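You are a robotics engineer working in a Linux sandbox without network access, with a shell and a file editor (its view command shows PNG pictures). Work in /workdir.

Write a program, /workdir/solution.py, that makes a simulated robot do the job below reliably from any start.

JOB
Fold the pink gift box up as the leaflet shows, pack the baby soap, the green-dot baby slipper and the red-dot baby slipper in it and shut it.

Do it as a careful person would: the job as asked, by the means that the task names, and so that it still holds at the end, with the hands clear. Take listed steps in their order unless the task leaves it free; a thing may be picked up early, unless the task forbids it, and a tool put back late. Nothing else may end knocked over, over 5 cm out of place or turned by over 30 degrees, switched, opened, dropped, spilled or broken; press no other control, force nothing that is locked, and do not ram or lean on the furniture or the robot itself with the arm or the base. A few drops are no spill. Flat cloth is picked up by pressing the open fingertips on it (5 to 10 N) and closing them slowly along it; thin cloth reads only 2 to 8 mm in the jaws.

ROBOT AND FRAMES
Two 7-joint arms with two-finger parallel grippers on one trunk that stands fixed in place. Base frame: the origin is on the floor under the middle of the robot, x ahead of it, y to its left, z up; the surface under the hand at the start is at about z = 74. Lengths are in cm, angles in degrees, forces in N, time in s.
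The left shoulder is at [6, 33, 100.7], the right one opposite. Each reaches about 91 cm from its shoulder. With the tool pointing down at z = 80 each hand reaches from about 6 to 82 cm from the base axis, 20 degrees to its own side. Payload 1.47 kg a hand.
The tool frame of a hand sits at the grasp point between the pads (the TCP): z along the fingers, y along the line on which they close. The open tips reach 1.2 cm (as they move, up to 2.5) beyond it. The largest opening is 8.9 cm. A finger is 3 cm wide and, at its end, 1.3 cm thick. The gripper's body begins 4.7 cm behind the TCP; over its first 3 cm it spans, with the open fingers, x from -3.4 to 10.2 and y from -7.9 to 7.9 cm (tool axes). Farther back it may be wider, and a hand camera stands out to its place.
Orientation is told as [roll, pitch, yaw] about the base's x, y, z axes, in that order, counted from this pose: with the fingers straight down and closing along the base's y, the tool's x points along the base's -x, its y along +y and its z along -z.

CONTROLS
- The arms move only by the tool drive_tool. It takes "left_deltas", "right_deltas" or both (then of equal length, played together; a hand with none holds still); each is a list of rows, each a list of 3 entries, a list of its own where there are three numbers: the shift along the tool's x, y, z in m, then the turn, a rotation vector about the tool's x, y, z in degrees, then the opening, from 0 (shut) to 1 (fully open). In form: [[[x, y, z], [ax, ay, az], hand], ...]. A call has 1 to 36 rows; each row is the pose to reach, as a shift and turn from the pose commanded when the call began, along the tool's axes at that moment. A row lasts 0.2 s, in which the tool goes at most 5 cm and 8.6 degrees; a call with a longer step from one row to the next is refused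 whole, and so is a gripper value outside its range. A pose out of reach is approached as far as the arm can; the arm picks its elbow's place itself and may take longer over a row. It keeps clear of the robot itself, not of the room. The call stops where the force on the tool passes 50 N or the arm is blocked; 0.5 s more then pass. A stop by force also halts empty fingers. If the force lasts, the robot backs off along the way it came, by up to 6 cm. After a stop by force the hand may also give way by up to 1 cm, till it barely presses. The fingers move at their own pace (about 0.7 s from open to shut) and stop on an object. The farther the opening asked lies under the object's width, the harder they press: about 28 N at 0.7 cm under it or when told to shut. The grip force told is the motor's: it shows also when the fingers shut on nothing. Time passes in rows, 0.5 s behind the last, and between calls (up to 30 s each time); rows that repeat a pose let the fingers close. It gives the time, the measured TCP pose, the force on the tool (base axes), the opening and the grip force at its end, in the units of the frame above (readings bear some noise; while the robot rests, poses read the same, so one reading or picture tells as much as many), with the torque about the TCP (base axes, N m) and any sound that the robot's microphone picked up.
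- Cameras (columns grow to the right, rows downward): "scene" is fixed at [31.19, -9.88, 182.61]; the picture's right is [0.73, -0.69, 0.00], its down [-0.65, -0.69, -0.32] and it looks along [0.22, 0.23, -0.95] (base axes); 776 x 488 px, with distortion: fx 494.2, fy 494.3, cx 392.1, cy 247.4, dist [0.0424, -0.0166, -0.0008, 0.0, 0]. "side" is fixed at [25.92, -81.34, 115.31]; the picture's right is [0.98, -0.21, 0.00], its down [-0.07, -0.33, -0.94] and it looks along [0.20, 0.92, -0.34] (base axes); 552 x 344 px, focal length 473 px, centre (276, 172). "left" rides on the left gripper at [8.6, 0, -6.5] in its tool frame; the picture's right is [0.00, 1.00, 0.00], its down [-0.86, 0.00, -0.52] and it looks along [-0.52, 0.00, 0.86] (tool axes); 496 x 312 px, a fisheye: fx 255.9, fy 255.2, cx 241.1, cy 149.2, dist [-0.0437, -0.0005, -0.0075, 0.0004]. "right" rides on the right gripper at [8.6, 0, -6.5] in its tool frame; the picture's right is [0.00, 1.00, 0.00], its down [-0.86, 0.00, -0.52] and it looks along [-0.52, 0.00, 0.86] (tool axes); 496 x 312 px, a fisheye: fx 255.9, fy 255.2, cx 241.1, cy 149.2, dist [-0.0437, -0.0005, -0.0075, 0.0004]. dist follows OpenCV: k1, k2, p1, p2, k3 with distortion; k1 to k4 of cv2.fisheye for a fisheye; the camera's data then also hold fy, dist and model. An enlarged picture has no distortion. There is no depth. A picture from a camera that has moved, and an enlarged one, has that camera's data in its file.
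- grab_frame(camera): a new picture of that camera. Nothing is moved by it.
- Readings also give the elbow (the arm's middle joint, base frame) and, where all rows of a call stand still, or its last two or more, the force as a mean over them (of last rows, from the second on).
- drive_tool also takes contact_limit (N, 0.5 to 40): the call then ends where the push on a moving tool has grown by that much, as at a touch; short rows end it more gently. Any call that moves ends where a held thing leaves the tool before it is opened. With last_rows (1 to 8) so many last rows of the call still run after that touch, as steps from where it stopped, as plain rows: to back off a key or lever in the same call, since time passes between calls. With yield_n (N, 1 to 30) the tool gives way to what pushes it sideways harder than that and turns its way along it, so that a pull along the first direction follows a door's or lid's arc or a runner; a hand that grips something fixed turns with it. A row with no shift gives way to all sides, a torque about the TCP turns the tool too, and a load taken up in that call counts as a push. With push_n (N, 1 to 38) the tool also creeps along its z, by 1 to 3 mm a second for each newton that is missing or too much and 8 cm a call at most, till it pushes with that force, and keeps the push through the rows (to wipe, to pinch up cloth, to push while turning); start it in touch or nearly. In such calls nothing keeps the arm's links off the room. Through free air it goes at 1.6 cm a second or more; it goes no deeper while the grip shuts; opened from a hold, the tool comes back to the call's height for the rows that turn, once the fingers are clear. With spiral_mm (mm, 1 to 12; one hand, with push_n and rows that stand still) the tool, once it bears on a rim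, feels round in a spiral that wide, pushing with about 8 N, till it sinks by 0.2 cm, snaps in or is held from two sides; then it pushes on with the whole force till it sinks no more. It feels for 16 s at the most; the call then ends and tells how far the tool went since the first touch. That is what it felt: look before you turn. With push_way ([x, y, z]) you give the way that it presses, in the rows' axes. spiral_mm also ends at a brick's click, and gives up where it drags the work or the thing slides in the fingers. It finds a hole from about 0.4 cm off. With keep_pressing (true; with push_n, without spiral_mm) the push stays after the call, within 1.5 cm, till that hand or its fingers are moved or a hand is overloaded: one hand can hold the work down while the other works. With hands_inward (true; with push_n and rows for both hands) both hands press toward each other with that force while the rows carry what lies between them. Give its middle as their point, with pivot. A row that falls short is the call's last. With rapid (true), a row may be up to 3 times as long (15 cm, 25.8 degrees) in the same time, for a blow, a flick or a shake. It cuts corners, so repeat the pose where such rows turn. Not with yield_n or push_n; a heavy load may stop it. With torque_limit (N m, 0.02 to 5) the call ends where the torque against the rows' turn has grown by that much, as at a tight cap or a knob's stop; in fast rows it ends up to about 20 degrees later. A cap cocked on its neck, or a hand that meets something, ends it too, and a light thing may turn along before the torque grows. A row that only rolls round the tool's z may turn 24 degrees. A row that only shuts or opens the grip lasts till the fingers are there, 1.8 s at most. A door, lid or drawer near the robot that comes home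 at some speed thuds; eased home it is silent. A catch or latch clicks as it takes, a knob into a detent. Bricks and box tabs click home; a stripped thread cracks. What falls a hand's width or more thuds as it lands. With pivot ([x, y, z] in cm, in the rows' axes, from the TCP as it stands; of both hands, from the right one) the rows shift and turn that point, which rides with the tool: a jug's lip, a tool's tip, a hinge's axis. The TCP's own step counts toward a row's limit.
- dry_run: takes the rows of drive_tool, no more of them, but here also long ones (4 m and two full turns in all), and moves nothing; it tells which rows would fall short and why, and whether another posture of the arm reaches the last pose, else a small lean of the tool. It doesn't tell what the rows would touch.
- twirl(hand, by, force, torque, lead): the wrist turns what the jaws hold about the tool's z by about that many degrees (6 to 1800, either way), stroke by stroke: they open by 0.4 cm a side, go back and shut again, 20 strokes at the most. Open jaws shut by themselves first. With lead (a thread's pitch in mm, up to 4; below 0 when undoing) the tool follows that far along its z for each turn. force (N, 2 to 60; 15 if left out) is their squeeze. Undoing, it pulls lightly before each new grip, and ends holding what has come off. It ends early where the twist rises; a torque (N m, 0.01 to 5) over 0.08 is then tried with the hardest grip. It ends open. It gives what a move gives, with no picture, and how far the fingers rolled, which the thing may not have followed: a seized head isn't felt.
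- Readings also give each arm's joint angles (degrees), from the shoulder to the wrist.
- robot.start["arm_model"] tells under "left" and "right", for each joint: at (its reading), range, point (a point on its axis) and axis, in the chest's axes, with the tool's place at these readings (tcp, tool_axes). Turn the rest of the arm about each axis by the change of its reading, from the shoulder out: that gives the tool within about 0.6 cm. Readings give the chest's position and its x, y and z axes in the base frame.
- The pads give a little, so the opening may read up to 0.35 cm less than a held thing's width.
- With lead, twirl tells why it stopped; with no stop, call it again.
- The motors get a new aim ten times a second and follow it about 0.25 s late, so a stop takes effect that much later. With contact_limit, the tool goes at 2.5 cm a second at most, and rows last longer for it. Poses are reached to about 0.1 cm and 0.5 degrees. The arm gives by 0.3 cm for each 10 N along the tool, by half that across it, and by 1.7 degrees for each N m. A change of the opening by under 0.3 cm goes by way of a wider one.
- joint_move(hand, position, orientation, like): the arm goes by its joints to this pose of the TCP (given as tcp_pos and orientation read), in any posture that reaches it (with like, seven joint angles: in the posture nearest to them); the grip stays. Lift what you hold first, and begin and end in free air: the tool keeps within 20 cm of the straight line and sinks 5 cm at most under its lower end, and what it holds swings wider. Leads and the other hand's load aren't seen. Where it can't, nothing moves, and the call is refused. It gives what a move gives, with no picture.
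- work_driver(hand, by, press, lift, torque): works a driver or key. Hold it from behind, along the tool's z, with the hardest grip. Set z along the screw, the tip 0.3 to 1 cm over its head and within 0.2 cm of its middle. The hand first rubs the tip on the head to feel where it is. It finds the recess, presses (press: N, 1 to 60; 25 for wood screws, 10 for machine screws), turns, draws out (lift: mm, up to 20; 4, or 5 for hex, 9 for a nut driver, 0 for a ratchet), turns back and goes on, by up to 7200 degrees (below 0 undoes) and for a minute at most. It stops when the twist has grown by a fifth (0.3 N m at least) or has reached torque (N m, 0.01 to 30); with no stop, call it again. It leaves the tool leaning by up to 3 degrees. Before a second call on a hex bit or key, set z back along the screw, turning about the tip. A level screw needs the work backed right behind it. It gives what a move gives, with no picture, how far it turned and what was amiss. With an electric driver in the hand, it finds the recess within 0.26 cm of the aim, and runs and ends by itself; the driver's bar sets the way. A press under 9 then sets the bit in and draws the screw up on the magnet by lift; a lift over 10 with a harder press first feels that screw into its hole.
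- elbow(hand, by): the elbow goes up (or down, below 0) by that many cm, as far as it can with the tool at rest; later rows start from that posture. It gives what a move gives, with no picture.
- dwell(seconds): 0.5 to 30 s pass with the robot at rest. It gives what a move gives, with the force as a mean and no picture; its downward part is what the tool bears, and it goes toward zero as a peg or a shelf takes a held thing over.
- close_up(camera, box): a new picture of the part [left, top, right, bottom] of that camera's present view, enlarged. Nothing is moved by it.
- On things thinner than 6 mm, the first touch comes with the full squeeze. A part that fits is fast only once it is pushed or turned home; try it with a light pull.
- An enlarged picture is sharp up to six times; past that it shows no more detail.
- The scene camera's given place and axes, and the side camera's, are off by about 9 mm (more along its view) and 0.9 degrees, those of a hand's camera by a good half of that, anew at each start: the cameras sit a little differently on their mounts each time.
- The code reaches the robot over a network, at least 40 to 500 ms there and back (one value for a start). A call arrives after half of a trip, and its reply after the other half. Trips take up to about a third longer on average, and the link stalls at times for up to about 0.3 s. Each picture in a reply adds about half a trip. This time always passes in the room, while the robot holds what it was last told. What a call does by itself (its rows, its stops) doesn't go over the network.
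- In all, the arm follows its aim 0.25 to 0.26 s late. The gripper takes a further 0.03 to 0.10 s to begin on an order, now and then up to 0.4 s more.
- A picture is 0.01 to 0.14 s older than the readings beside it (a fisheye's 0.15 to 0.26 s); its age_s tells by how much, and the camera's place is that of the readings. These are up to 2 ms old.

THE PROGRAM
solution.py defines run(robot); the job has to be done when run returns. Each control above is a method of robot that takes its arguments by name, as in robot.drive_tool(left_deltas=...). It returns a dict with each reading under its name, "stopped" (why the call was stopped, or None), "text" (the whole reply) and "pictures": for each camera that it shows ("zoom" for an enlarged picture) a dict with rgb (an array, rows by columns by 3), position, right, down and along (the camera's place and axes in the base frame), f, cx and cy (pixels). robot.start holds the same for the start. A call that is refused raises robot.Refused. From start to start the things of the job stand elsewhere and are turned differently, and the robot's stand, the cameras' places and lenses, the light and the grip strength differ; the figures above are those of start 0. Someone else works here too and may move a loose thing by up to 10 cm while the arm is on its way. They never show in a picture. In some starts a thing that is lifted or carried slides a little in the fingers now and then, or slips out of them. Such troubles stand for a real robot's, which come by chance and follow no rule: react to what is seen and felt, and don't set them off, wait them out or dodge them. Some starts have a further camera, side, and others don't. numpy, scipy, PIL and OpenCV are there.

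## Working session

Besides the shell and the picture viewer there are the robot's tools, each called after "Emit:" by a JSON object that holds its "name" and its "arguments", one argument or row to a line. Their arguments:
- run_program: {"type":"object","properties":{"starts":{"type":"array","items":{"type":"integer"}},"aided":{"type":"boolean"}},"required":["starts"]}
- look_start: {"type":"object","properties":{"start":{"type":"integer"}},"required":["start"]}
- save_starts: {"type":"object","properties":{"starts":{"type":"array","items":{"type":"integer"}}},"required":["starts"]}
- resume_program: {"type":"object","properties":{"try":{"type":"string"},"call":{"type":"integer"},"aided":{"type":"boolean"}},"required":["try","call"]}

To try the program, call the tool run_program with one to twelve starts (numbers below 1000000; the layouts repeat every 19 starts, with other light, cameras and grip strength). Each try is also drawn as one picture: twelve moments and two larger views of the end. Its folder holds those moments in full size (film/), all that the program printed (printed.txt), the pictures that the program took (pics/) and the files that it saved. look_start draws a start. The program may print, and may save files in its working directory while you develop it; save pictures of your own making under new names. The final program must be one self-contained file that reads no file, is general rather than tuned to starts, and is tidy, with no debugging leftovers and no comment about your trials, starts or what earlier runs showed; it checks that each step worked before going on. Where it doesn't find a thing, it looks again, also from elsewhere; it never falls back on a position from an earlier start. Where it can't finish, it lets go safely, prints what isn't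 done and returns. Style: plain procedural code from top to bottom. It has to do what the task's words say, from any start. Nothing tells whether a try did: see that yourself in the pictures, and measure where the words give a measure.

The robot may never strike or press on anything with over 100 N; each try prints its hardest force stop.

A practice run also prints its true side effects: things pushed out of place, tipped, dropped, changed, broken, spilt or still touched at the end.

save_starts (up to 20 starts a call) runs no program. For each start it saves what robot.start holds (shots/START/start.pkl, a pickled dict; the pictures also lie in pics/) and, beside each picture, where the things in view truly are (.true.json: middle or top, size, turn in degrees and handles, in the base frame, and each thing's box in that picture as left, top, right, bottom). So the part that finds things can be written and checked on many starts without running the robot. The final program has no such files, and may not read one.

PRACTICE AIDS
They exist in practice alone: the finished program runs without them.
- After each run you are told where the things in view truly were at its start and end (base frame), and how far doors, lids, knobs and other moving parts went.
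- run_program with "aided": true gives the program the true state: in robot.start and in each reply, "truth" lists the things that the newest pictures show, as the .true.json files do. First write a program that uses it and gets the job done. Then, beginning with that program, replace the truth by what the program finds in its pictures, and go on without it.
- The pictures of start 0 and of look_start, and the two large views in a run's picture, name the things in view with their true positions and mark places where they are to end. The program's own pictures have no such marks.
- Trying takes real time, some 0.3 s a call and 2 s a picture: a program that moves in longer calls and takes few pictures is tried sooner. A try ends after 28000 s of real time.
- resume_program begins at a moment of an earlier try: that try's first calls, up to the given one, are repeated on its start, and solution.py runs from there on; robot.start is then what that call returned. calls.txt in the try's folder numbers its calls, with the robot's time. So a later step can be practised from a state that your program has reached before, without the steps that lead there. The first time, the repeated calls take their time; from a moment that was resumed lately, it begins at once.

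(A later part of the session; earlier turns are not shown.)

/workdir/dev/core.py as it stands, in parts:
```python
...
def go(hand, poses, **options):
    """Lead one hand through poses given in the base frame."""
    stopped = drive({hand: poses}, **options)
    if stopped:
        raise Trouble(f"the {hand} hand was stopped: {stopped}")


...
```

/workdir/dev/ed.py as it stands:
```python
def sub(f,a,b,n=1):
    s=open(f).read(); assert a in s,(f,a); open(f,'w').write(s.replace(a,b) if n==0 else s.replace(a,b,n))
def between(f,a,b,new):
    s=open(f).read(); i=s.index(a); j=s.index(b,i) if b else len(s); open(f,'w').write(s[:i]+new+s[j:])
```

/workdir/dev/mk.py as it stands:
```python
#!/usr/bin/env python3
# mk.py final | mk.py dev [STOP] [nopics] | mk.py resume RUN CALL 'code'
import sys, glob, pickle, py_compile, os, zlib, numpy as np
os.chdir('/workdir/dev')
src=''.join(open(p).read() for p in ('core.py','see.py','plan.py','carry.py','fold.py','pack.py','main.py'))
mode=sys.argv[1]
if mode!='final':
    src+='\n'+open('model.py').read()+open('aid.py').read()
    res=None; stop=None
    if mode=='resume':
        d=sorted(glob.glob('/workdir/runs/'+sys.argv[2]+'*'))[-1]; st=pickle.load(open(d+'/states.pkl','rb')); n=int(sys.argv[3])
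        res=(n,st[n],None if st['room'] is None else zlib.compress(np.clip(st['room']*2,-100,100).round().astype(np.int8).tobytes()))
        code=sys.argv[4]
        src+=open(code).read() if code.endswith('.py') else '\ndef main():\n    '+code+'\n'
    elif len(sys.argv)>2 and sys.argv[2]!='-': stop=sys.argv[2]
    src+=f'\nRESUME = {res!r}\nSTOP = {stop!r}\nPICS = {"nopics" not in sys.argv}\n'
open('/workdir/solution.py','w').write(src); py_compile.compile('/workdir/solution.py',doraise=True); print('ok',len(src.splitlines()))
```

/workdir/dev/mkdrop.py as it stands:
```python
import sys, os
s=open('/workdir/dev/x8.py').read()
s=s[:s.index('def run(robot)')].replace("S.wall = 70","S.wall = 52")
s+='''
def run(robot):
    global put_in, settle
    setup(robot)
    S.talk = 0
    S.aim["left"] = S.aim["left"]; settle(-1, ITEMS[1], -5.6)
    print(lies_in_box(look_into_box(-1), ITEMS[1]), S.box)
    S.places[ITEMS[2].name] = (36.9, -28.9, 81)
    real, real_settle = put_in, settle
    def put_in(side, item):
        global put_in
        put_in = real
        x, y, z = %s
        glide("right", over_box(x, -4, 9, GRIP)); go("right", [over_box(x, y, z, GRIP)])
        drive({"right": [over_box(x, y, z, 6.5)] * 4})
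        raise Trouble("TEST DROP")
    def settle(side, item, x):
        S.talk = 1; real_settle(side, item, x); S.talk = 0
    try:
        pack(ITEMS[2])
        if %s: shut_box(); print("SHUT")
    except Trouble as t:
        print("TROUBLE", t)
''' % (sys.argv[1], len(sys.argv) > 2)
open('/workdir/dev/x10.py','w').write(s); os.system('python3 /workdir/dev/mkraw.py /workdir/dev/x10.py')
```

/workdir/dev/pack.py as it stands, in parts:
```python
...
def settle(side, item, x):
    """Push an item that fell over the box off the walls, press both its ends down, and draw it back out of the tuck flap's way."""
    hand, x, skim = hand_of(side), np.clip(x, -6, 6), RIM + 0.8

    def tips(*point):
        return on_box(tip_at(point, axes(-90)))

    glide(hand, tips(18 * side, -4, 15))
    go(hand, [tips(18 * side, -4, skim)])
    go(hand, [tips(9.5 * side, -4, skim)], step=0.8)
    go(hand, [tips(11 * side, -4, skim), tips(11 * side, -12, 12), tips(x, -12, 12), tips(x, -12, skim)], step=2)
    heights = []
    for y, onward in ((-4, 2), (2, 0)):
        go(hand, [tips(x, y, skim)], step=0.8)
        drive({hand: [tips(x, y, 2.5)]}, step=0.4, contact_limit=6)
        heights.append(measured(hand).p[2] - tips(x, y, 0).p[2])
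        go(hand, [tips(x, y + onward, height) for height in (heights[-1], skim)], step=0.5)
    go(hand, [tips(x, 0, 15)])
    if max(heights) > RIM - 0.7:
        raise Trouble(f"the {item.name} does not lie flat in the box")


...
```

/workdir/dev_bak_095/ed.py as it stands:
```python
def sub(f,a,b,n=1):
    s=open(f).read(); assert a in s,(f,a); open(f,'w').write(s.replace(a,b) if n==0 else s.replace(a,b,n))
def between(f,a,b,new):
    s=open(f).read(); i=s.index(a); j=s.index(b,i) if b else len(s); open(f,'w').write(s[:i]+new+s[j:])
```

Emit:
{"name": "resume_program", "arguments": {
  "try": "101_start237",
  "call": 284
}}

```text
start 237: the program ran to its end; ended at 695 s after 35 calls; force stops 0; side effects: none; picture: runs/110_start237/film.png
truly, at the start (base frame, cm): pink gift box middle [49.2, -2.0, 74.1], turned -102.0 degrees; baby soap middle [65.6, 28.2, 75.2], turned 22.0 degrees; pink gift box inside top [49.6, -2.1, 74.3], turned -102.0 degrees; green-dot baby slipper middle [44.9, 38.7, 75.6], turned 13.0 degrees; red-dot baby slipper middle [36.9, -28.9, 75.6], turned 81.0 degrees; pink gift box right outer wall middle [46.4, -15.6, 74.1], turned to 0.0 degrees (shut 90.0, open 0.0); pink gift box right front ear middle [37.6, -13.1, 74.1], turned to -0.0 degrees (shut 90.0, open 0.0); pink gift box right wall top middle [45.7, -18.9, 74.1], turned to 0.0 degrees (shut 90.0, open 0.0); pink gift box front wall middle [40.2, -0.1, 74.1], turned to 0.0 degrees (shut 90.0, open 0.0); pink gift box left front ear middle [43.0, 12.8, 74.1], turned to -0.0 degrees (shut 90.0, open 0.0); pink gift box right inner wall middle [45.0, -22.2, 74.1], turned to 0.0 degrees (shut 90.0, open 0.0); pink gift box right back ear middle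 [55.4, -16.8, 74.1], turned to 0.0 degrees (shut 90.0, open 0.0); pink gift box back wall middle [58.2, -3.8, 74.1], turned to -0.0 degrees (shut 90.0, open 0.0); pink gift box left wall top middle [52.7, 14.9, 74.1], turned to 0.0 degrees (shut 90.0, open 0.0); pink gift box left inner wall middle [53.4, 18.2, 74.1], turned to 0.0 degrees (shut 90.0, open 0.0); pink gift box left outer wall middle [52.0, 11.6, 74.1], turned to 0.0 degrees (shut 90.0, open 0.0)
truly, at the end (base frame, cm): pink gift box middle [49.3, 2.9, 74.1], turned -93.0 degrees; baby soap middle [49.2, 3.0, 75.5], turned 178.0 degrees; pink gift box inside top [49.7, 2.9, 74.3], turned -93.0 degrees; green-dot baby slipper middle [49.8, 8.2, 75.9], turned -91.0 degrees; red-dot baby slipper middle [36.9, -28.9, 75.6], turned 81.0 degrees; pink gift box left lid wing middle [56.5, 14.6, 86.3], turned to -0.1 degrees (shut 90.0, open 0.0); pink gift box right lid wing middle [55.4, -9.3, 86.4], turned to 0.0 degrees (shut 90.0, open 0.0); pink gift box left wall top middle [49.8, 13.4, 80.3], turned to 89.4 degrees (shut 90.0, open 0.0); pink gift box right wall top middle [48.8, -7.6, 80.3], turned to 87.0 degrees (shut 90.0, open 0.0); pink gift box left front ear middle [46.2, 13.6, 77.3], turned to 89.5 degrees (shut 90.0, open 0.0); pink gift box left outer wall middle [49.8, 13.8, 77.2], turned to 89.5 degrees (shut 90.0, open 0.0); pink gift box right outer wall middle [48.8, -7.9, 77.2], turned to 89.5 degrees (shut 90.0, open 0.0); pink gift box left inner wall middle [49.8, 13.1, 77.3], turned to 89.9 degrees (shut 90.0, open 0.0); pink gift box right inner wall middle [48.8, -7.2, 77.3], turned to 92.4 degrees (shut 90.0, open 0.0); pink gift box left back ear middle [53.4, 13.3, 77.2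], turned to 89.5 degrees (shut 90.0, open 0.0); pink gift box tuck flap middle [56.1, 2.6, 94.9], turned to -0.0 degrees (shut 90.0, open 0.0)
truly, parts that move: pink gift box right outer wall turns from 90 (shut) to 0 (open) degrees: 0 at the start, 0 to 89.5 on the way, 89.5 at the end; pink gift box right front ear turns from 90 (shut) to 0 (open) degrees: -0 at the start, -0 to 89.5 on the way, 89.5 at the end; pink gift box right wall top turns from 90 (shut) to 0 (open) degrees: 0 at the start, 0 to 87 on the way, 87 at the end; pink gift box front wall turns from 90 (shut) to 0 (open) degrees: 0 at the start, 0 to 85.8 on the way, 85.8 at the end; pink gift box left front ear turns from 90 (shut) to 0 (open) degrees: -0 at the start, -0 to 89.5 on the way, 89.5 at the end; pink gift box right inner wall turns from 90 (shut) to 0 (open) degrees: 0 at the start, 0 to 92.4 on the way, 92.4 at the end; pink gift box right back ear turns from 90 (shut) to 0 (open) degrees: 0 at the start, 0 to 89.5 on the way, 89.5 at the end; pink gift box back wall turns from 90 (shut) to 0 (open) degrees: -0 at the start, -0 to 86.8 on the way, 86.8 at the end
(np.float64(47.42617654133248), np.float64(3.2574709026395894), np.float64(-89.98437076191135)) 74.0300095492687
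(np.float64(48.52066024138865), np.float64(2.831502113490684), np.float64(-92.3960481373811))
left F [-0.6, 0.1, 0.8] tip [-5.7, -4.0] 3.05 stopped in row 12 (left hand): the force on the tool changed by as much as was asked; the commanded pose now lies on the row's line, as far along as the tool got None
left F [-0.1, -0.3, 2.2] tip [-5.6, -3.5] 3.02 None None
left F [0.6, -0.6, 4.5] tip [-5.5, -2.9] 3.07 None None
left F [-0.5, -2.9, 6.7] tip [-5.4, -2.4] 3.12 None None
left F [0.2, -3.8, 8.1] tip [-5.5, -2.0] 3.17 None None
left F [-0.4, -3.7, 10.3] tip [-5.5, -1.5] 3.16 None None
(np.float64(49.604240449727925), np.float64(2.663995819858987), np.float64(-92.8552386846523))
```

```bash
cd /workdir/dev; python3 - <<'EOF'
from ed import *
sub('pack.py','for y, onward in ((-4, 2), (2, 0)):','for y, onward in ((-4, 2.5), (2, 0)):')
sub('pack.py','''        go(hand, [tips(x, y + onward, height) for height in (heights[-1], skim)], step=0.5)
''','''        go(hand, [tips(x, y + share * onward, heights[-1] - 0.15) for share in (0, 1)], step=0.3, rest=2)
        go(hand, [tips(x, y + onward, skim)])
''')
EOF
sed -i 's/S.talk = 1; real_settle/S.talk = 0; real_settle/' mkdrop.py; python3 mkdrop.py "(6.6, -4, 9)" shut
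```

```text
(no output)
```

Emit:
{"name": "resume_program", "arguments": {
  "try": "101_start237",
  "call": 284
}}

```text
start 237: the program ran to its end; ended at 872 s after 118 calls; force stops 0; side effects: none; picture: runs/111_start237/film.png
truly, at the start (base frame, cm): pink gift box middle [49.2, -2.0, 74.1], turned -102.0 degrees; baby soap middle [65.6, 28.2, 75.2], turned 22.0 degrees; pink gift box inside top [49.6, -2.1, 74.3], turned -102.0 degrees; green-dot baby slipper middle [44.9, 38.7, 75.6], turned 13.0 degrees; red-dot baby slipper middle [36.9, -28.9, 75.6], turned 81.0 degrees; pink gift box right outer wall middle [46.4, -15.6, 74.1], turned to 0.0 degrees (shut 90.0, open 0.0); pink gift box right front ear middle [37.6, -13.1, 74.1], turned to -0.0 degrees (shut 90.0, open 0.0); pink gift box right wall top middle [45.7, -18.9, 74.1], turned to 0.0 degrees (shut 90.0, open 0.0); pink gift box front wall middle [40.2, -0.1, 74.1], turned to 0.0 degrees (shut 90.0, open 0.0); pink gift box left front ear middle [43.0, 12.8, 74.1], turned to -0.0 degrees (shut 90.0, open 0.0); pink gift box right inner wall middle [45.0, -22.2, 74.1], turned to 0.0 degrees (shut 90.0, open 0.0); pink gift box right back ear middle [55.4, -16.8, 74.1], turned to 0.0 degrees (shut 90.0, open 0.0); pink gift box back wall middle [58.2, -3.8, 74.1], turned to -0.0 degrees (shut 90.0, open 0.0); pink gift box left wall top middle [52.7, 14.9, 74.1], turned to 0.0 degrees (shut 90.0, open 0.0); pink gift box left inner wall middle [53.4, 18.2, 74.1], turned to 0.0 degrees (shut 90.0, open 0.0); pink gift box left outer wall middle [52.0, 11.6, 74.1], turned to 0.0 degrees (shut 90.0, open 0.0)
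truly, at the end (base frame, cm): pink gift box middle [51.2, 5.2, 74.1], turned -88.0 degrees; baby soap middle [51.1, 5.3, 75.5], turned -179.0 degrees; pink gift box inside top [51.6, 5.2, 74.3], turned -88.0 degrees; green-dot baby slipper middle [51.1, 10.8, 75.9], turned -85.0 degrees; red-dot baby slipper middle [51.7, -1.0, 75.9], turned -95.0 degrees; pink gift box left wall top middle [50.8, 15.7, 80.3], turned to 89.3 degrees (shut 90.0, open 0.0); pink gift box right wall top middle [51.5, -5.3, 80.2], turned to 94.3 degrees (shut 90.0, open 0.0); pink gift box left outer wall middle [50.8, 16.0, 77.2], turned to 89.5 degrees (shut 90.0, open 0.0); pink gift box left lid wing middle [50.8, 14.9, 77.8], turned to 89.0 degrees (shut 90.0, open 0.0); pink gift box left inner wall middle [50.8, 15.3, 77.3], turned to 90.1 degrees (shut 90.0, open 0.0); pink gift box right front ear middle [48.1, -5.4, 77.1], turned to 89.5 degrees (shut 90.0, open 0.0); pink gift box right outer wall middle [51.6, -5.7, 77.2], turned to 89.6 degrees (shut 90.0, open 0.0); pink gift box right lid wing middle [51.5, -4.6, 77.8], turned to 88.5 degrees (shut 90.0, open 0.0); pink gift box right inner wall middle [51.5, -5.0, 77.2], turned to 85.4 degrees (shut 90.0, open 0.0); pink gift box lid middle [51.2, 5.2, 80.0], turned to 91.0 degrees (shut 90.0, open 0.0); small left-foot black cat slipper middle [43.8, -41.1, 77.0], turned 94.0 degrees
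truly, parts that move: pink gift box right outer wall turns from 90 (shut) to 0 (open) degrees: 0 at the start, 0 to 89.6 on the way, 89.6 at the end; pink gift box right front ear turns from 90 (shut) to 0 (open) degrees: -0 at the start, -0 to 89.5 on the way, 89.5 at the end; pink gift box right wall top turns from 90 (shut) to 0 (open) degrees: 0 at the start, 0 to 94.9 on the way, 94.3 at the end; pink gift box front wall turns from 90 (shut) to 0 (open) degrees: 0 at the start, 0 to 89.8 on the way, 89.1 at the end; pink gift box left front ear turns from 90 (shut) to 0 (open) degrees: -0 at the start, -0 to 89.5 on the way, 89.5 at the end; pink gift box right inner wall turns from 90 (shut) to 0 (open) degrees: 0 at the start, 0 to 92.5 on the way, 85.4 at the end; pink gift box right back ear turns from 90 (shut) to 0 (open) degrees: 0 at the start, 0 to 89.5 on the way, 89.5 at the end; pink gift box back wall turns from 90 (shut) to 0 (open) degrees: -0 at the start, -0 to 91.3 on the way, 91.3 at the end
(np.float64(47.42617654133248), np.float64(3.2574709026395894), np.float64(-89.98437076191135)) 74.0300095492687
True (np.float64(48.805255323233006), np.float64(2.6690772489086516), np.float64(-91.94613877980757))
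Trying again, as TEST DROP.
SHUT
```

```bash
cd /workdir/dev; python3 - <<'EOF'
from ed import *
sub('pack.py','''"""Push an item that fell over the box off the walls, press both its ends down, and draw it back out of the tuck flap's way."""''','''"""Push a fallen item off the box's walls, press both its ends down and draw it back, out of the tuck flap's way."""''')
EOF
python3 mk.py final; cd ..; awk '{ if (length($0)>132) print FILENAME": "FNR": "length($0) }' solution.py; diff solution_tested_101.py solution.py
```

```text
ok 1450
1276a1277,1299
> def settle(side, item, x):
>     """Push a fallen item off the box's walls, press both its ends down and draw it back, out of the tuck flap's way."""
>     hand, x, skim = hand_of(side), np.clip(x, -6, 6), RIM + 0.8
> 
>     def tips(*point):
>         return on_box(tip_at(point, axes(-90)))
> 
>     glide(hand, tips(18 * side, -4, 15))
>     go(hand, [tips(18 * side, -4, skim)])
>     go(hand, [tips(9.5 * side, -4, skim)], step=0.8)
>     go(hand, [tips(11 * side, -4, skim), tips(11 * side, -12, 12), tips(x, -12, 12), tips(x, -12, skim)], step=2)
>     heights = []
>     for y, onward in ((-4, 2.5), (2, 0)):
>         go(hand, [tips(x, y, skim)], step=0.8)
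>         drive({hand: [tips(x, y, 2.5)]}, step=0.4, contact_limit=6)
>         heights.append(measured(hand).p[2] - tips(x, y, 0).p[2])
>         go(hand, [tips(x, y + share * onward, heights[-1] - 0.15) for share in (0, 1)], step=0.3, rest=2)
>         go(hand, [tips(x, y + onward, skim)])
>     go(hand, [tips(x, 0, 15)])
>     if max(heights) > RIM - 0.7:
>         raise Trouble(f"the {item.name} does not lie flat in the box")
> 
> 
1299c1322,1324
<             if abs(x) > 12 or y > FLOOR_Y:
---
>             if abs(x) < 12 and abs(y) < FLOOR_Y:
>                 settle(side, item, x)
>             else:
```

Emit:
{"name": "run_program", "arguments": {
  "starts": [248,249,250,251,252,253,254,255,256,257,258,259]
}}

```text
start 248: the program ran to its end; ended at 1064 s after 456 calls; force stops 0; side effects: none; picture: runs/112_start248/film.png
truly, at the start (base frame, cm): pink gift box middle [45.7, -9.4, 74.1], turned 5.0 degrees; baby soap middle [52.4, 27.1, 75.2], turned 67.0 degrees; pink gift box inside top [45.7, -9.0, 74.3], turned 5.0 degrees; green-dot baby slipper middle [26.1, 21.5, 75.6], turned 121.0 degrees; red-dot baby slipper middle [37.4, -32.0, 75.6], turned 85.0 degrees; pink gift box tuck flap middle [43.5, 17.5, 74.1], turned to -0.0 degrees (shut 90.0, open 0.0); pink gift box lid middle [44.2, 8.8, 74.1], turned to -0.0 degrees (shut 90.0, open 0.0); pink gift box front wall middle [46.5, -18.5, 74.1], turned to 0.0 degrees (shut 90.0, open 0.0); pink gift box right lid wing middle [56.1, 9.9, 74.1], turned to 0.0 degrees (shut 90.0, open 0.0); pink gift box left lid wing middle [32.3, 7.9, 74.1], turned to 0.0 degrees (shut 90.0, open 0.0); pink gift box left front ear middle [33.3, -19.5, 74.1], turned to -0.0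 degrees (shut 90.0, open 0.0); pink gift box back wall middle [44.9, -0.2, 74.1], turned to -0.0 degrees (shut 90.0, open 0.0); pink gift box left outer wall middle [31.9, -10.5, 74.1], turned to 0.0 degrees (shut 90.0, open 0.0); pink gift box left wall top middle [28.5, -10.8, 74.1], turned to 0.0 degrees (shut 90.0, open 0.0); pink gift box right back ear middle [58.1, 0.7, 74.1], turned to 0.0 degrees (shut 90.0, open 0.0); pink gift box left back ear middle [31.8, -1.4, 74.1], turned to 0.0 degrees (shut 90.0, open 0.0)
truly, at the end (base frame, cm): pink gift box middle [47.9, 1.1, 74.1], turned -87.0 degrees; baby soap middle [48.0, 0.9, 75.5], turned 3.0 degrees; pink gift box inside top [48.3, 1.1, 74.3], turned -87.0 degrees; green-dot baby slipper middle [47.8, 6.8, 75.9], turned -86.0 degrees; red-dot baby slipper middle [48.5, -4.8, 75.9], turned -88.0 degrees; pink gift box left wall top middle [47.3, 11.6, 80.2], turned to 92.5 degrees (shut 90.0, open 0.0); pink gift box right wall top middle [48.4, -9.4, 80.2], turned to 94.7 degrees (shut 90.0, open 0.0); pink gift box left outer wall middle [47.3, 11.9, 77.2], turned to 89.6 degrees (shut 90.0, open 0.0); pink gift box left front ear middle [43.9, 11.4, 77.1], turned to 89.5 degrees (shut 90.0, open 0.0); pink gift box left lid wing middle [47.4, 10.8, 77.8], turned to 89.0 degrees (shut 90.0, open 0.0); pink gift box left inner wall middle [47.3, 11.2, 77.2], turned to 86.9 degrees (shut 90.0, open 0.0); pink gift box right front ear middle [45.0, -9.6, 77.1], turned to 89.5 degrees (shut 90.0, open 0.0); pink gift box right outer wall middle [48.5, -9.8, 77.2], turned to 89.6 degrees (shut 90.0, open 0.0); pink gift box left back ear middle [50.7, 11.8, 77.0], turned to 89.6 degrees (shut 90.0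, open 0.0); pink gift box right lid wing middle [48.4, -8.7, 77.8], turned to 88.1 degrees (shut 90.0, open 0.0); pink gift box right inner wall middle [48.4, -9.1, 77.2], turned to 85.4 degrees (shut 90.0, open 0.0)
truly, parts that move: pink gift box tuck flap turns from 90 (shut) to 0 (open) degrees: -0 at the start, -0.1 to 114 on the way, 88.6 at the end; pink gift box lid turns from 90 (shut) to 0 (open) degrees: -0 at the start, -2.8 to 91 on the way, 91 at the end; pink gift box front wall turns from 90 (shut) to 0 (open) degrees: 0 at the start, -4.6 to 143.6 on the way, 89.1 at the end; pink gift box right lid wing turns from 90 (shut) to 0 (open) degrees: 0 at the start, 0 to 140.4 on the way, 88.1 at the end; pink gift box left lid wing turns from 90 (shut) to 0 (open) degrees: 0 at the start, -0.9 to 151.4 on the way, 89 at the end; pink gift box left front ear turns from 90 (shut) to 0 (open) degrees: -0 at the start, -16.3 to 144.9 on the way, 89.5 at the end; pink gift box back wall turns from 90 (shut) to 0 (open) degrees: -0 at the start, -0 to 148 on the way, 91.2 at the end; pink gift box left outer wall turns from 90 (shut) to 0 (open) degrees: 0 at the start, -3.6 to 90.5 on the way, 89.6 at the end
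Trying again, as the right hand was stopped: stopped in row 13 (right hand): the held thing left the tool; the commanded pose is now the measured one.
The box is folded, packed and shut.

start 249: the program ran to its end; ended at 814 s after 359 calls; force stops 0; side effects: none; picture: runs/112_start249/film.png
truly, at the start (base frame, cm): pink gift box middle [53.6, 5.8, 74.1], turned -99.0 degrees; baby soap middle [64.2, 40.0, 75.2], turned -30.0 degrees; pink gift box inside top [54.0, 5.7, 74.3], turned -99.0 degrees; green-dot baby slipper middle [51.3, 41.8, 75.6], turned -12.0 degrees; red-dot baby slipper middle [59.0, -25.1, 75.6], turned -81.0 degrees; pink gift box right front ear middle [42.5, -5.8, 74.1], turned to -0.0 degrees (shut 90.0, open 0.0); pink gift box left inner wall middle [56.9, 26.1, 74.1], turned to 0.0 degrees (shut 90.0, open 0.0); pink gift box left front ear middle [46.8, 20.3, 74.1], turned to -0.0 degrees (shut 90.0, open 0.0); pink gift box left wall top middle [56.4, 22.8, 74.1], turned to 0.0 degrees (shut 90.0, open 0.0); pink gift box right outer wall middle [51.3, -8.0, 74.1], turned to 0.0 degrees (shut 90.0, open 0.0); pink gift box right wall top middle [50.8, -11.3, 74.1], turned to 0.0 degrees (shut 90.0, open 0.0); pink gift box right inner wall middle [50.2, -14.6, 74.1], turned to 0.0 degrees (shut 90.0, open 0.0); pink gift box front wall middle [44.5, 7.2, 74.1], turned to 0.0 degrees (shut 90.0, open 0.0); pink gift box left outer wall middle [55.8, 19.5, 74.1], turned to 0.0 degrees (shut 90.0, open 0.0); pink gift box right back ear middle [60.4, -8.8, 74.1], turned to 0.0 degrees (shut 90.0, open 0.0); pink gift box left back ear middle [64.7, 17.4, 74.1], turned to 0.0 degrees (shut 90.0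, open 0.0)
truly, at the end (base frame, cm): pink gift box middle [48.0, 8.2, 74.1], turned -86.0 degrees; baby soap middle [48.0, 8.4, 75.5], turned -176.0 degrees; pink gift box inside top [48.4, 8.2, 74.3], turned -86.0 degrees; green-dot baby slipper middle [47.9, 13.8, 75.9], turned -87.0 degrees; red-dot baby slipper middle [48.8, 2.6, 75.9], turned 93.0 degrees; pink gift box left wall top middle [47.2, 18.7, 80.3], turned to 86.7 degrees (shut 90.0, open 0.0); pink gift box left outer wall middle [47.1, 19.0, 77.2], turned to 89.6 degrees (shut 90.0, open 0.0); pink gift box left front ear middle [43.7, 18.4, 77.1], turned to 89.5 degrees (shut 90.0, open 0.0); pink gift box left lid wing middle [47.2, 17.9, 77.8], turned to 89.0 degrees (shut 90.0, open 0.0); pink gift box right wall top middle [48.8, -2.3, 80.3], turned to 89.4 degrees (shut 90.0, open 0.0); pink gift box left inner wall middle [47.2, 18.3, 77.3], turned to 92.6 degrees (shut 90.0, open 0.0); pink gift box left back ear middle [50.5, 18.9, 77.0], turned to 89.6 degrees (shut 90.0, open 0.0); pink gift box right front ear middle [45.4, -2.6, 77.1], turned to 89.5 degrees (shut 90.0, open 0.0); pink gift box right outer wall middle [48.8, -2.6, 77.2], turned to 89.5 degrees (shut 90.0, open 0.0); pink gift box right lid wing middle [48.7, -1.5, 77.8], turned to 89.0 degrees (shut 90.0, open 0.0); pink gift box right inner wall middle [48.8, -1.9, 77.3], turned to 89.9 degrees (shut 90.0, open 0.0)
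truly, parts that move: pink gift box right front ear turns from 90 (shut) to 0 (open) degrees: -0 at the start, -14.9 to 143.3 on the way, 89.5 at the end; pink gift box left inner wall turns from 90 (shut) to 0 (open) degrees: 0 at the start, 0 to 109.2 on the way, 92.6 at the end; pink gift box left front ear turns from 90 (shut) to 0 (open) degrees: -0 at the start, -14.9 to 140.3 on the way, 89.5 at the end; pink gift box left wall top turns from 90 (shut) to 0 (open) degrees: 0 at the start, -0.2 to 95.9 on the way, 86.7 at the end; pink gift box right outer wall turns from 90 (shut) to 0 (open) degrees: 0 at the start, 0 to 90.4 on the way, 89.5 at the end; pink gift box right wall top turns from 90 (shut) to 0 (open) degrees: 0 at the start, -0.2 to 98 on the way, 89.4 at the end; pink gift box right inner wall turns from 90 (shut) to 0 (open) degrees: 0 at the start, 0 to 109.6 on the way, 89.9 at the end; pink gift box front wall turns from 90 (shut) to 0 (open) degrees: 0 at the start, -1.4 to 143.3 on the way, 89.1 at the end
The box is folded, packed and shut.

start 250: the program ran to its end; ended at 1007 s after 428 calls; force stops 0; side effects: none; picture: runs/112_start250/film.png
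truly, at the start (base frame, cm): pink gift box middle [51.9, -2.0, 74.1], turned 124.0 degrees; baby soap middle [72.6, 30.2, 75.2], turned 13.0 degrees; pink gift box inside top [51.6, -2.2, 74.3], turned 124.0 degrees; green-dot baby slipper middle [55.3, 37.7, 75.6], turned 163.0 degrees; red-dot baby slipper middle [52.5, -24.6, 75.6], turned 83.0 degrees; pink gift box lid middle [36.8, -12.3, 74.1], turned to -0.0 degrees (shut 90.0, open 0.0); pink gift box back wall middle [44.3, -7.2, 74.1], turned to -0.0 degrees (shut 90.0, open 0.0); pink gift box right inner wall middle [40.3, 15.0, 74.1], turned to 0.0 degrees (shut 90.0, open 0.0); pink gift box tuck flap middle [29.7, -17.2, 74.1], turned to -0.0 degrees (shut 90.0, open 0.0); pink gift box right lid wing middle [30.0, -2.5, 74.1], turned to 0.0 degrees (shut 90.0, open 0.0); pink gift box right wall top middle [42.1, 12.3, 74.1], turned to 0.0 degrees (shut 90.0, open 0.0); pink gift box left lid wing middle [43.5, -22.2, 74.1], turned to 0.0 degrees (shut 90.0, open 0.0); pink gift box right back ear middle [36.9, 3.8, 74.1], turned to 0.0 degrees (shut 90.0, open 0.0); pink gift box right outer wall middle [44.1, 9.5, 74.1], turned to 0.0 degrees (shut 90.0, open 0.0); pink gift box right front ear middle [51.9, 14.0, 74.1], turned to -0.0 degrees (shut 90.0, open 0.0); pink gift box left back ear middle [51.9, -18.1, 74.1], turned to 0.0 degrees (shut 90.0, open 0.0)
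truly, at the end (base frame, cm): pink gift box middle [48.4, 10.5, 74.1], turned -90.0 degrees; baby soap middle [49.4, 10.9, 75.5], turned 180.0 degrees; pink gift box inside top [48.8, 10.5, 74.3], turned -90.0 degrees; green-dot baby slipper middle [48.8, 16.2, 75.9], turned 91.0 degrees; red-dot baby slipper middle [48.7, 4.7, 75.9], turned -90.0 degrees; pink gift box left wall top middle [48.4, 21.0, 80.2], turned to 94.9 degrees (shut 90.0, open 0.0); pink gift box right wall top middle [48.5, 0.0, 80.3], turned to 90.2 degrees (shut 90.0, open 0.0); pink gift box left outer wall middle [48.4, 21.3, 77.2], turned to 89.6 degrees (shut 90.0, open 0.0); pink gift box left front ear middle [45.0, 21.0, 77.1], turned to 89.5 degrees (shut 90.0, open 0.0); pink gift box left lid wing middle [48.4, 20.3, 77.8], turned to 88.1 degrees (shut 90.0, open 0.0); pink gift box left inner wall middle [48.4, 20.7, 77.2], turned to 85.3 degrees (shut 90.0, open 0.0); pink gift box right outer wall middle [48.5, -0.4, 77.2], turned to 89.5 degrees (shut 90.0, open 0.0); pink gift box right front ear middle [45.0, 0.0, 77.1], turned to 89.5 degrees (shut 90.0, open 0.0); pink gift box left back ear middle [51.8, 21.0, 77.0], turned to 89.6 degrees (shut 90.0, open 0.0); pink gift box right lid wing middle [48.5, 0.8, 77.8], turned to 89.0 degrees (shut 90.0, open 0.0); pink gift box right inner wall middle [48.5, 0.4, 77.2], turned to 89.1 degrees (shut 90.0, open 0.0)
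truly, parts that move: pink gift box lid turns from 90 (shut) to 0 (open) degrees: -0 at the start, -1.3 to 91 on the way, 91 at the end; pink gift box back wall turns from 90 (shut) to 0 (open) degrees: -0 at the start, -0.1 to 147.6 on the way, 91.2 at the end; pink gift box right inner wall turns from 90 (shut) to 0 (open) degrees: 0 at the start, 0 to 109.3 on the way, 89.1 at the end; pink gift box tuck flap turns from 90 (shut) to 0 (open) degrees: -0 at the start, -0 to 116.5 on the way, 88.6 at the end; pink gift box right lid wing turns from 90 (shut) to 0 (open) degrees: 0 at the start, 0 to 142.7 on the way, 89 at the end; pink gift box right wall top turns from 90 (shut) to 0 (open) degrees: 0 at the start, 0 to 95.1 on the way, 90.2 at the end; pink gift box left lid wing turns from 90 (shut) to 0 (open) degrees: 0 at the start, -0.5 to 145.7 on the way, 88.1 at the end; pink gift box right back ear turns from 90 (shut) to 0 (open) degrees: 0 at the start, -27.5 to 138.7 on the way, 89.6 at the end
The box is folded, packed and shut.

start 251: the program ran to its end; ended at 862 s after 399 calls; force stops 0; side effects: none; picture: runs/112_start251/film.png
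truly, at the start (base frame, cm): pink gift box middle [54.5, -11.0, 74.1], turned -59.0 degrees; baby soap middle [50.9, 18.3, 75.2], turned 37.0 degrees; pink gift box inside top [54.9, -10.8, 74.3], turned -59.0 degrees; green-dot baby slipper middle [61.6, 36.7, 75.6], turned -42.0 degrees; red-dot baby slipper middle [39.6, -32.1, 75.6], turned -1.0 degrees; pink gift box right outer wall middle [61.7, -22.9, 74.1], turned to 0.0 degrees (shut 90.0, open 0.0); pink gift box right front ear middle [53.5, -27.0, 74.1], turned to -0.0 degrees (shut 90.0, open 0.0); pink gift box right wall top middle [63.4, -25.9, 74.1], turned to 0.0 degrees (shut 90.0, open 0.0); pink gift box right inner wall middle [65.1, -28.7, 74.1], turned to 0.0 degrees (shut 90.0, open 0.0); pink gift box right back ear middle [69.1, -17.7, 74.1], turned to 0.0 degrees (shut 90.0, open 0.0); pink gift box front wall middle [46.7, -15.7, 74.1], turned to 0.0 degrees (shut 90.0, open 0.0); pink gift box back wall middle [62.5, -6.3, 74.1], turned to -0.0 degrees (shut 90.0, open 0.0); pink gift box left inner wall middle [44.0, 6.7, 74.1], turned to 0.0 degrees (shut 90.0, open 0.0); pink gift box right lid wing middle [76.4, -11.9, 74.1], turned to 0.0 degrees (shut 90.0, open 0.0); pink gift box left wall top middle [45.7, 3.8, 74.1], turned to 0.0 degrees (shut 90.0, open 0.0); pink gift box lid middle [70.2, -1.7, 74.1], turned to -0.0 degrees (shut 90.0, open 0.0)
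truly, at the end (base frame, cm): pink gift box middle [48.4, 0.8, 74.1], turned -86.0 degrees; baby soap middle [48.2, 1.0, 75.5], turned 4.0 degrees; pink gift box inside top [48.8, 0.9, 74.3], turned -86.0 degrees; green-dot baby slipper middle [48.3, 6.4, 75.9], turned -87.0 degrees; red-dot baby slipper middle [49.2, -5.1, 75.9], turned 91.0 degrees; pink gift box left wall top middle [47.5, 11.3, 80.2], turned to 93.2 degrees (shut 90.0, open 0.0); pink gift box right wall top middle [49.2, -9.7, 80.2], turned to 94.7 degrees (shut 90.0, open 0.0); pink gift box left outer wall middle [47.5, 11.6, 77.2], turned to 89.6 degrees (shut 90.0, open 0.0); pink gift box left front ear middle [44.1, 11.0, 77.1], turned to 89.5 degrees (shut 90.0, open 0.0); pink gift box left lid wing middle [47.6, 10.5, 77.8], turned to 89.0 degrees (shut 90.0, open 0.0); pink gift box left inner wall middle [47.6, 10.9, 77.2], turned to 86.1 degrees (shut 90.0, open 0.0); pink gift box left back ear middle [50.9, 11.6, 77.0], turned to 89.6 degrees (shut 90.0, open 0.0); pink gift box right front ear middle [45.7, -9.9, 77.1], turned to 89.5 degrees (shut 90.0, open 0.0); pink gift box right outer wall middle [49.2, -10.0, 77.2], turned to 89.6 degrees (shut 90.0, open 0.0); pink gift box right lid wing middle [49.1, -8.9, 77.8], turned to 88.1 degrees (shut 90.0, open 0.0); pink gift box right inner wall middle [49.2, -9.3, 77.2], turned to 85.5 degrees (shut 90.0, open 0.0)
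truly, parts that move: pink gift box right outer wall turns from 90 (shut) to 0 (open) degrees: 0 at the start, 0 to 90.4 on the way, 89.6 at the end; pink gift box right front ear turns from 90 (shut) to 0 (open) degrees: -0 at the start, -17.6 to 145 on the way, 89.5 at the end; pink gift box right wall top turns from 90 (shut) to 0 (open) degrees: 0 at the start, -0.2 to 99 on the way, 94.7 at the end; pink gift box right inner wall turns from 90 (shut) to 0 (open) degrees: 0 at the start, 0 to 109.9 on the way, 85.5 at the end; pink gift box right back ear turns from 90 (shut) to 0 (open) degrees: 0 at the start, -26.4 to 140.4 on the way, 89.5 at the end; pink gift box front wall turns from 90 (shut) to 0 (open) degrees: 0 at the start, -3.8 to 144.2 on the way, 89.1 at the end; pink gift box back wall turns from 90 (shut) to 0 (open) degrees: -0 at the start, -0 to 147.2 on the way, 91.2 at the end; pink gift box left inner wall turns from 90 (shut) to 0 (open) degrees: 0 at the start, 0 to 109.3 on the way, 86.1 at the end
The box is folded, packed and shut.

start 252: the program ran to its end; ended at 1100 s after 479 calls; force stops 0; side effects: none; picture: runs/112_start252/film.png
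truly, at the start (base frame, cm): pink gift box middle [49.3, 4.4, 74.1], turned -98.0 degrees; baby soap middle [59.6, 35.3, 75.2], turned -116.0 degrees; pink gift box inside top [49.7, 4.4, 74.3], turned -98.0 degrees; green-dot baby slipper middle [40.1, 33.1, 75.6], turned -158.0 degrees; red-dot baby slipper middle [38.0, -26.4, 75.6], turned 93.0 degrees; pink gift box right outer wall middle [47.3, -9.3, 74.1], turned to 0.0 degrees (shut 90.0, open 0.0); pink gift box right wall top middle [46.8, -12.7, 74.1], turned to 0.0 degrees (shut 90.0, open 0.0); pink gift box right inner wall middle [46.4, -16.0, 74.1], turned to 0.0 degrees (shut 90.0, open 0.0); pink gift box right front ear middle [38.5, -7.4, 74.1], turned to -0.0 degrees (shut 90.0, open 0.0); pink gift box right back ear middle [56.4, -10.0, 74.1], turned to 0.0 degrees (shut 90.0, open 0.0); pink gift box front wall middle [40.3, 5.8, 74.1], turned to 0.0 degrees (shut 90.0, open 0.0); pink gift box left front ear middle [42.3, 18.8, 74.1], turned to -0.0 degrees (shut 90.0, open 0.0); pink gift box back wall middle [58.5, 3.1, 74.1], turned to -0.0 degrees (shut 90.0, open 0.0); pink gift box right lid wing middle [65.8, -10.1, 74.1], turned to 0.0 degrees (shut 90.0, open 0.0); pink gift box left wall top middle [51.8, 21.5, 74.1], turned to 0.0 degrees (shut 90.0, open 0.0); pink gift box left inner wall middle [52.3, 24.8, 74.1], turned to 0.0 degrees (shut 90.0, open 0.0)
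truly, at the end (base frame, cm): pink gift box middle [48.0, 5.9, 74.1], turned -87.0 degrees; baby soap middle [48.1, 6.0, 75.5], turned -177.0 degrees; pink gift box inside top [48.4, 5.9, 74.3], turned -87.0 degrees; green-dot baby slipper middle [48.1, 11.9, 75.9], turned 94.0 degrees; red-dot baby slipper middle [48.6, 0.5, 75.9], turned -85.0 degrees; pink gift box left wall top middle [47.6, 16.4, 80.2], turned to 93.7 degrees (shut 90.0, open 0.0); pink gift box right wall top middle [48.5, -4.6, 80.2], turned to 90.4 degrees (shut 90.0, open 0.0); pink gift box left outer wall middle [47.5, 16.7, 77.2], turned to 89.6 degrees (shut 90.0, open 0.0); pink gift box left front ear middle [44.1, 16.2, 77.1], turned to 89.5 degrees (shut 90.0, open 0.0); pink gift box left lid wing middle [47.6, 15.6, 77.8], turned to 89.0 degrees (shut 90.0, open 0.0); pink gift box left inner wall middle [47.6, 16.0, 77.2], turned to 85.6 degrees (shut 90.0, open 0.0); pink gift box right front ear middle [45.1, -4.8, 77.1], turned to 89.5 degrees (shut 90.0, open 0.0); pink gift box right outer wall middle [48.5, -4.9, 77.2], turned to 89.5 degrees (shut 90.0, open 0.0); pink gift box left back ear middle [50.9, 16.6, 77.0], turned to 89.6 degrees (shut 90.0, open 0.0); pink gift box right lid wing middle [48.5, -3.8, 77.8], turned to 89.0 degrees (shut 90.0, open 0.0); pink gift box right inner wall middle [48.5, -4.2, 77.2], turned to 88.9 degrees (shut 90.0, open 0.0)
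truly, parts that move: pink gift box right outer wall turns from 90 (shut) to 0 (open) degrees: 0 at the start, 0 to 90.4 on the way, 89.5 at the end; pink gift box right wall top turns from 90 (shut) to 0 (open) degrees: 0 at the start, -0.2 to 98.6 on the way, 90.4 at the end; pink gift box right inner wall turns from 90 (shut) to 0 (open) degrees: 0 at the start, 0 to 108.9 on the way, 88.9 at the end; pink gift box right front ear turns from 90 (shut) to 0 (open) degrees: -0 at the start, -16.2 to 143.5 on the way, 89.5 at the end; pink gift box right back ear turns from 90 (shut) to 0 (open) degrees: 0 at the start, -25.5 to 141.9 on the way, 89.5 at the end; pink gift box front wall turns from 90 (shut) to 0 (open) degrees: 0 at the start, -2.8 to 143.6 on the way, 89.1 at the end; pink gift box left front ear turns from 90 (shut) to 0 (open) degrees: -0 at the start, -16.2 to 142.1 on the way, 89.5 at the end; pink gift box back wall turns from 90 (shut) to 0 (open) degrees: -0 at the start, -0 to 146.9 on the way, 91.2 at the end
Trying again, as the left hand was stopped: stopped in row 10 (left hand): the held thing left the tool; the commanded pose is now the measured one.
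Trying again, as the left hand was stopped: stopped in row 5 (left hand): the held thing left the tool; the commanded pose is now the measured one.
The box is folded, packed and shut.

start 253: the program ran to its end; ended at 1207 s after 613 calls; force stops 0; side effects: none; picture: runs/112_start253/film.png
truly, at the start (base frame, cm): pink gift box middle [51.0, 5.0, 74.1], turned -124.0 degrees; baby soap middle [59.6, 33.8, 75.2], turned 117.0 degrees; pink gift box inside top [51.3, 4.8, 74.3], turned -124.0 degrees; green-dot baby slipper middle [39.3, 40.3, 75.6], turned 168.0 degrees; red-dot baby slipper middle [46.7, -21.4, 75.6], turned -81.0 degrees; pink gift box right outer wall middle [43.2, -6.5, 74.1], turned to 0.0 degrees (shut 90.0, open 0.0); pink gift box right front ear middle [36.1, -0.9, 74.1], turned to -0.0 degrees (shut 90.0, open 0.0); pink gift box right wall top middle [41.3, -9.3, 74.1], turned to 0.0 degrees (shut 90.0, open 0.0); pink gift box right inner wall middle [39.5, -12.1, 74.1], turned to 0.0 degrees (shut 90.0, open 0.0); pink gift box right back ear middle [51.1, -11.0, 74.1], turned to 0.0 degrees (shut 90.0, open 0.0); pink gift box left front ear middle [50.8, 21.1, 74.1], turned to -0.0 degrees (shut 90.0, open 0.0); pink gift box front wall middle [43.3, 10.1, 74.1], turned to 0.0 degrees (shut 90.0, open 0.0); pink gift box back wall middle [58.6, -0.1, 74.1], turned to -0.0 degrees (shut 90.0, open 0.0); pink gift box right lid wing middle [59.6, -15.1, 74.1], turned to 0.0 degrees (shut 90.0, open 0.0); pink gift box left wall top middle [60.6, 19.4, 74.1], turned to 0.0 degrees (shut 90.0, open 0.0); pink gift box left inner wall middle [62.4, 22.2, 74.1], turned to 0.0 degrees (shut 90.0, open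 0.0)
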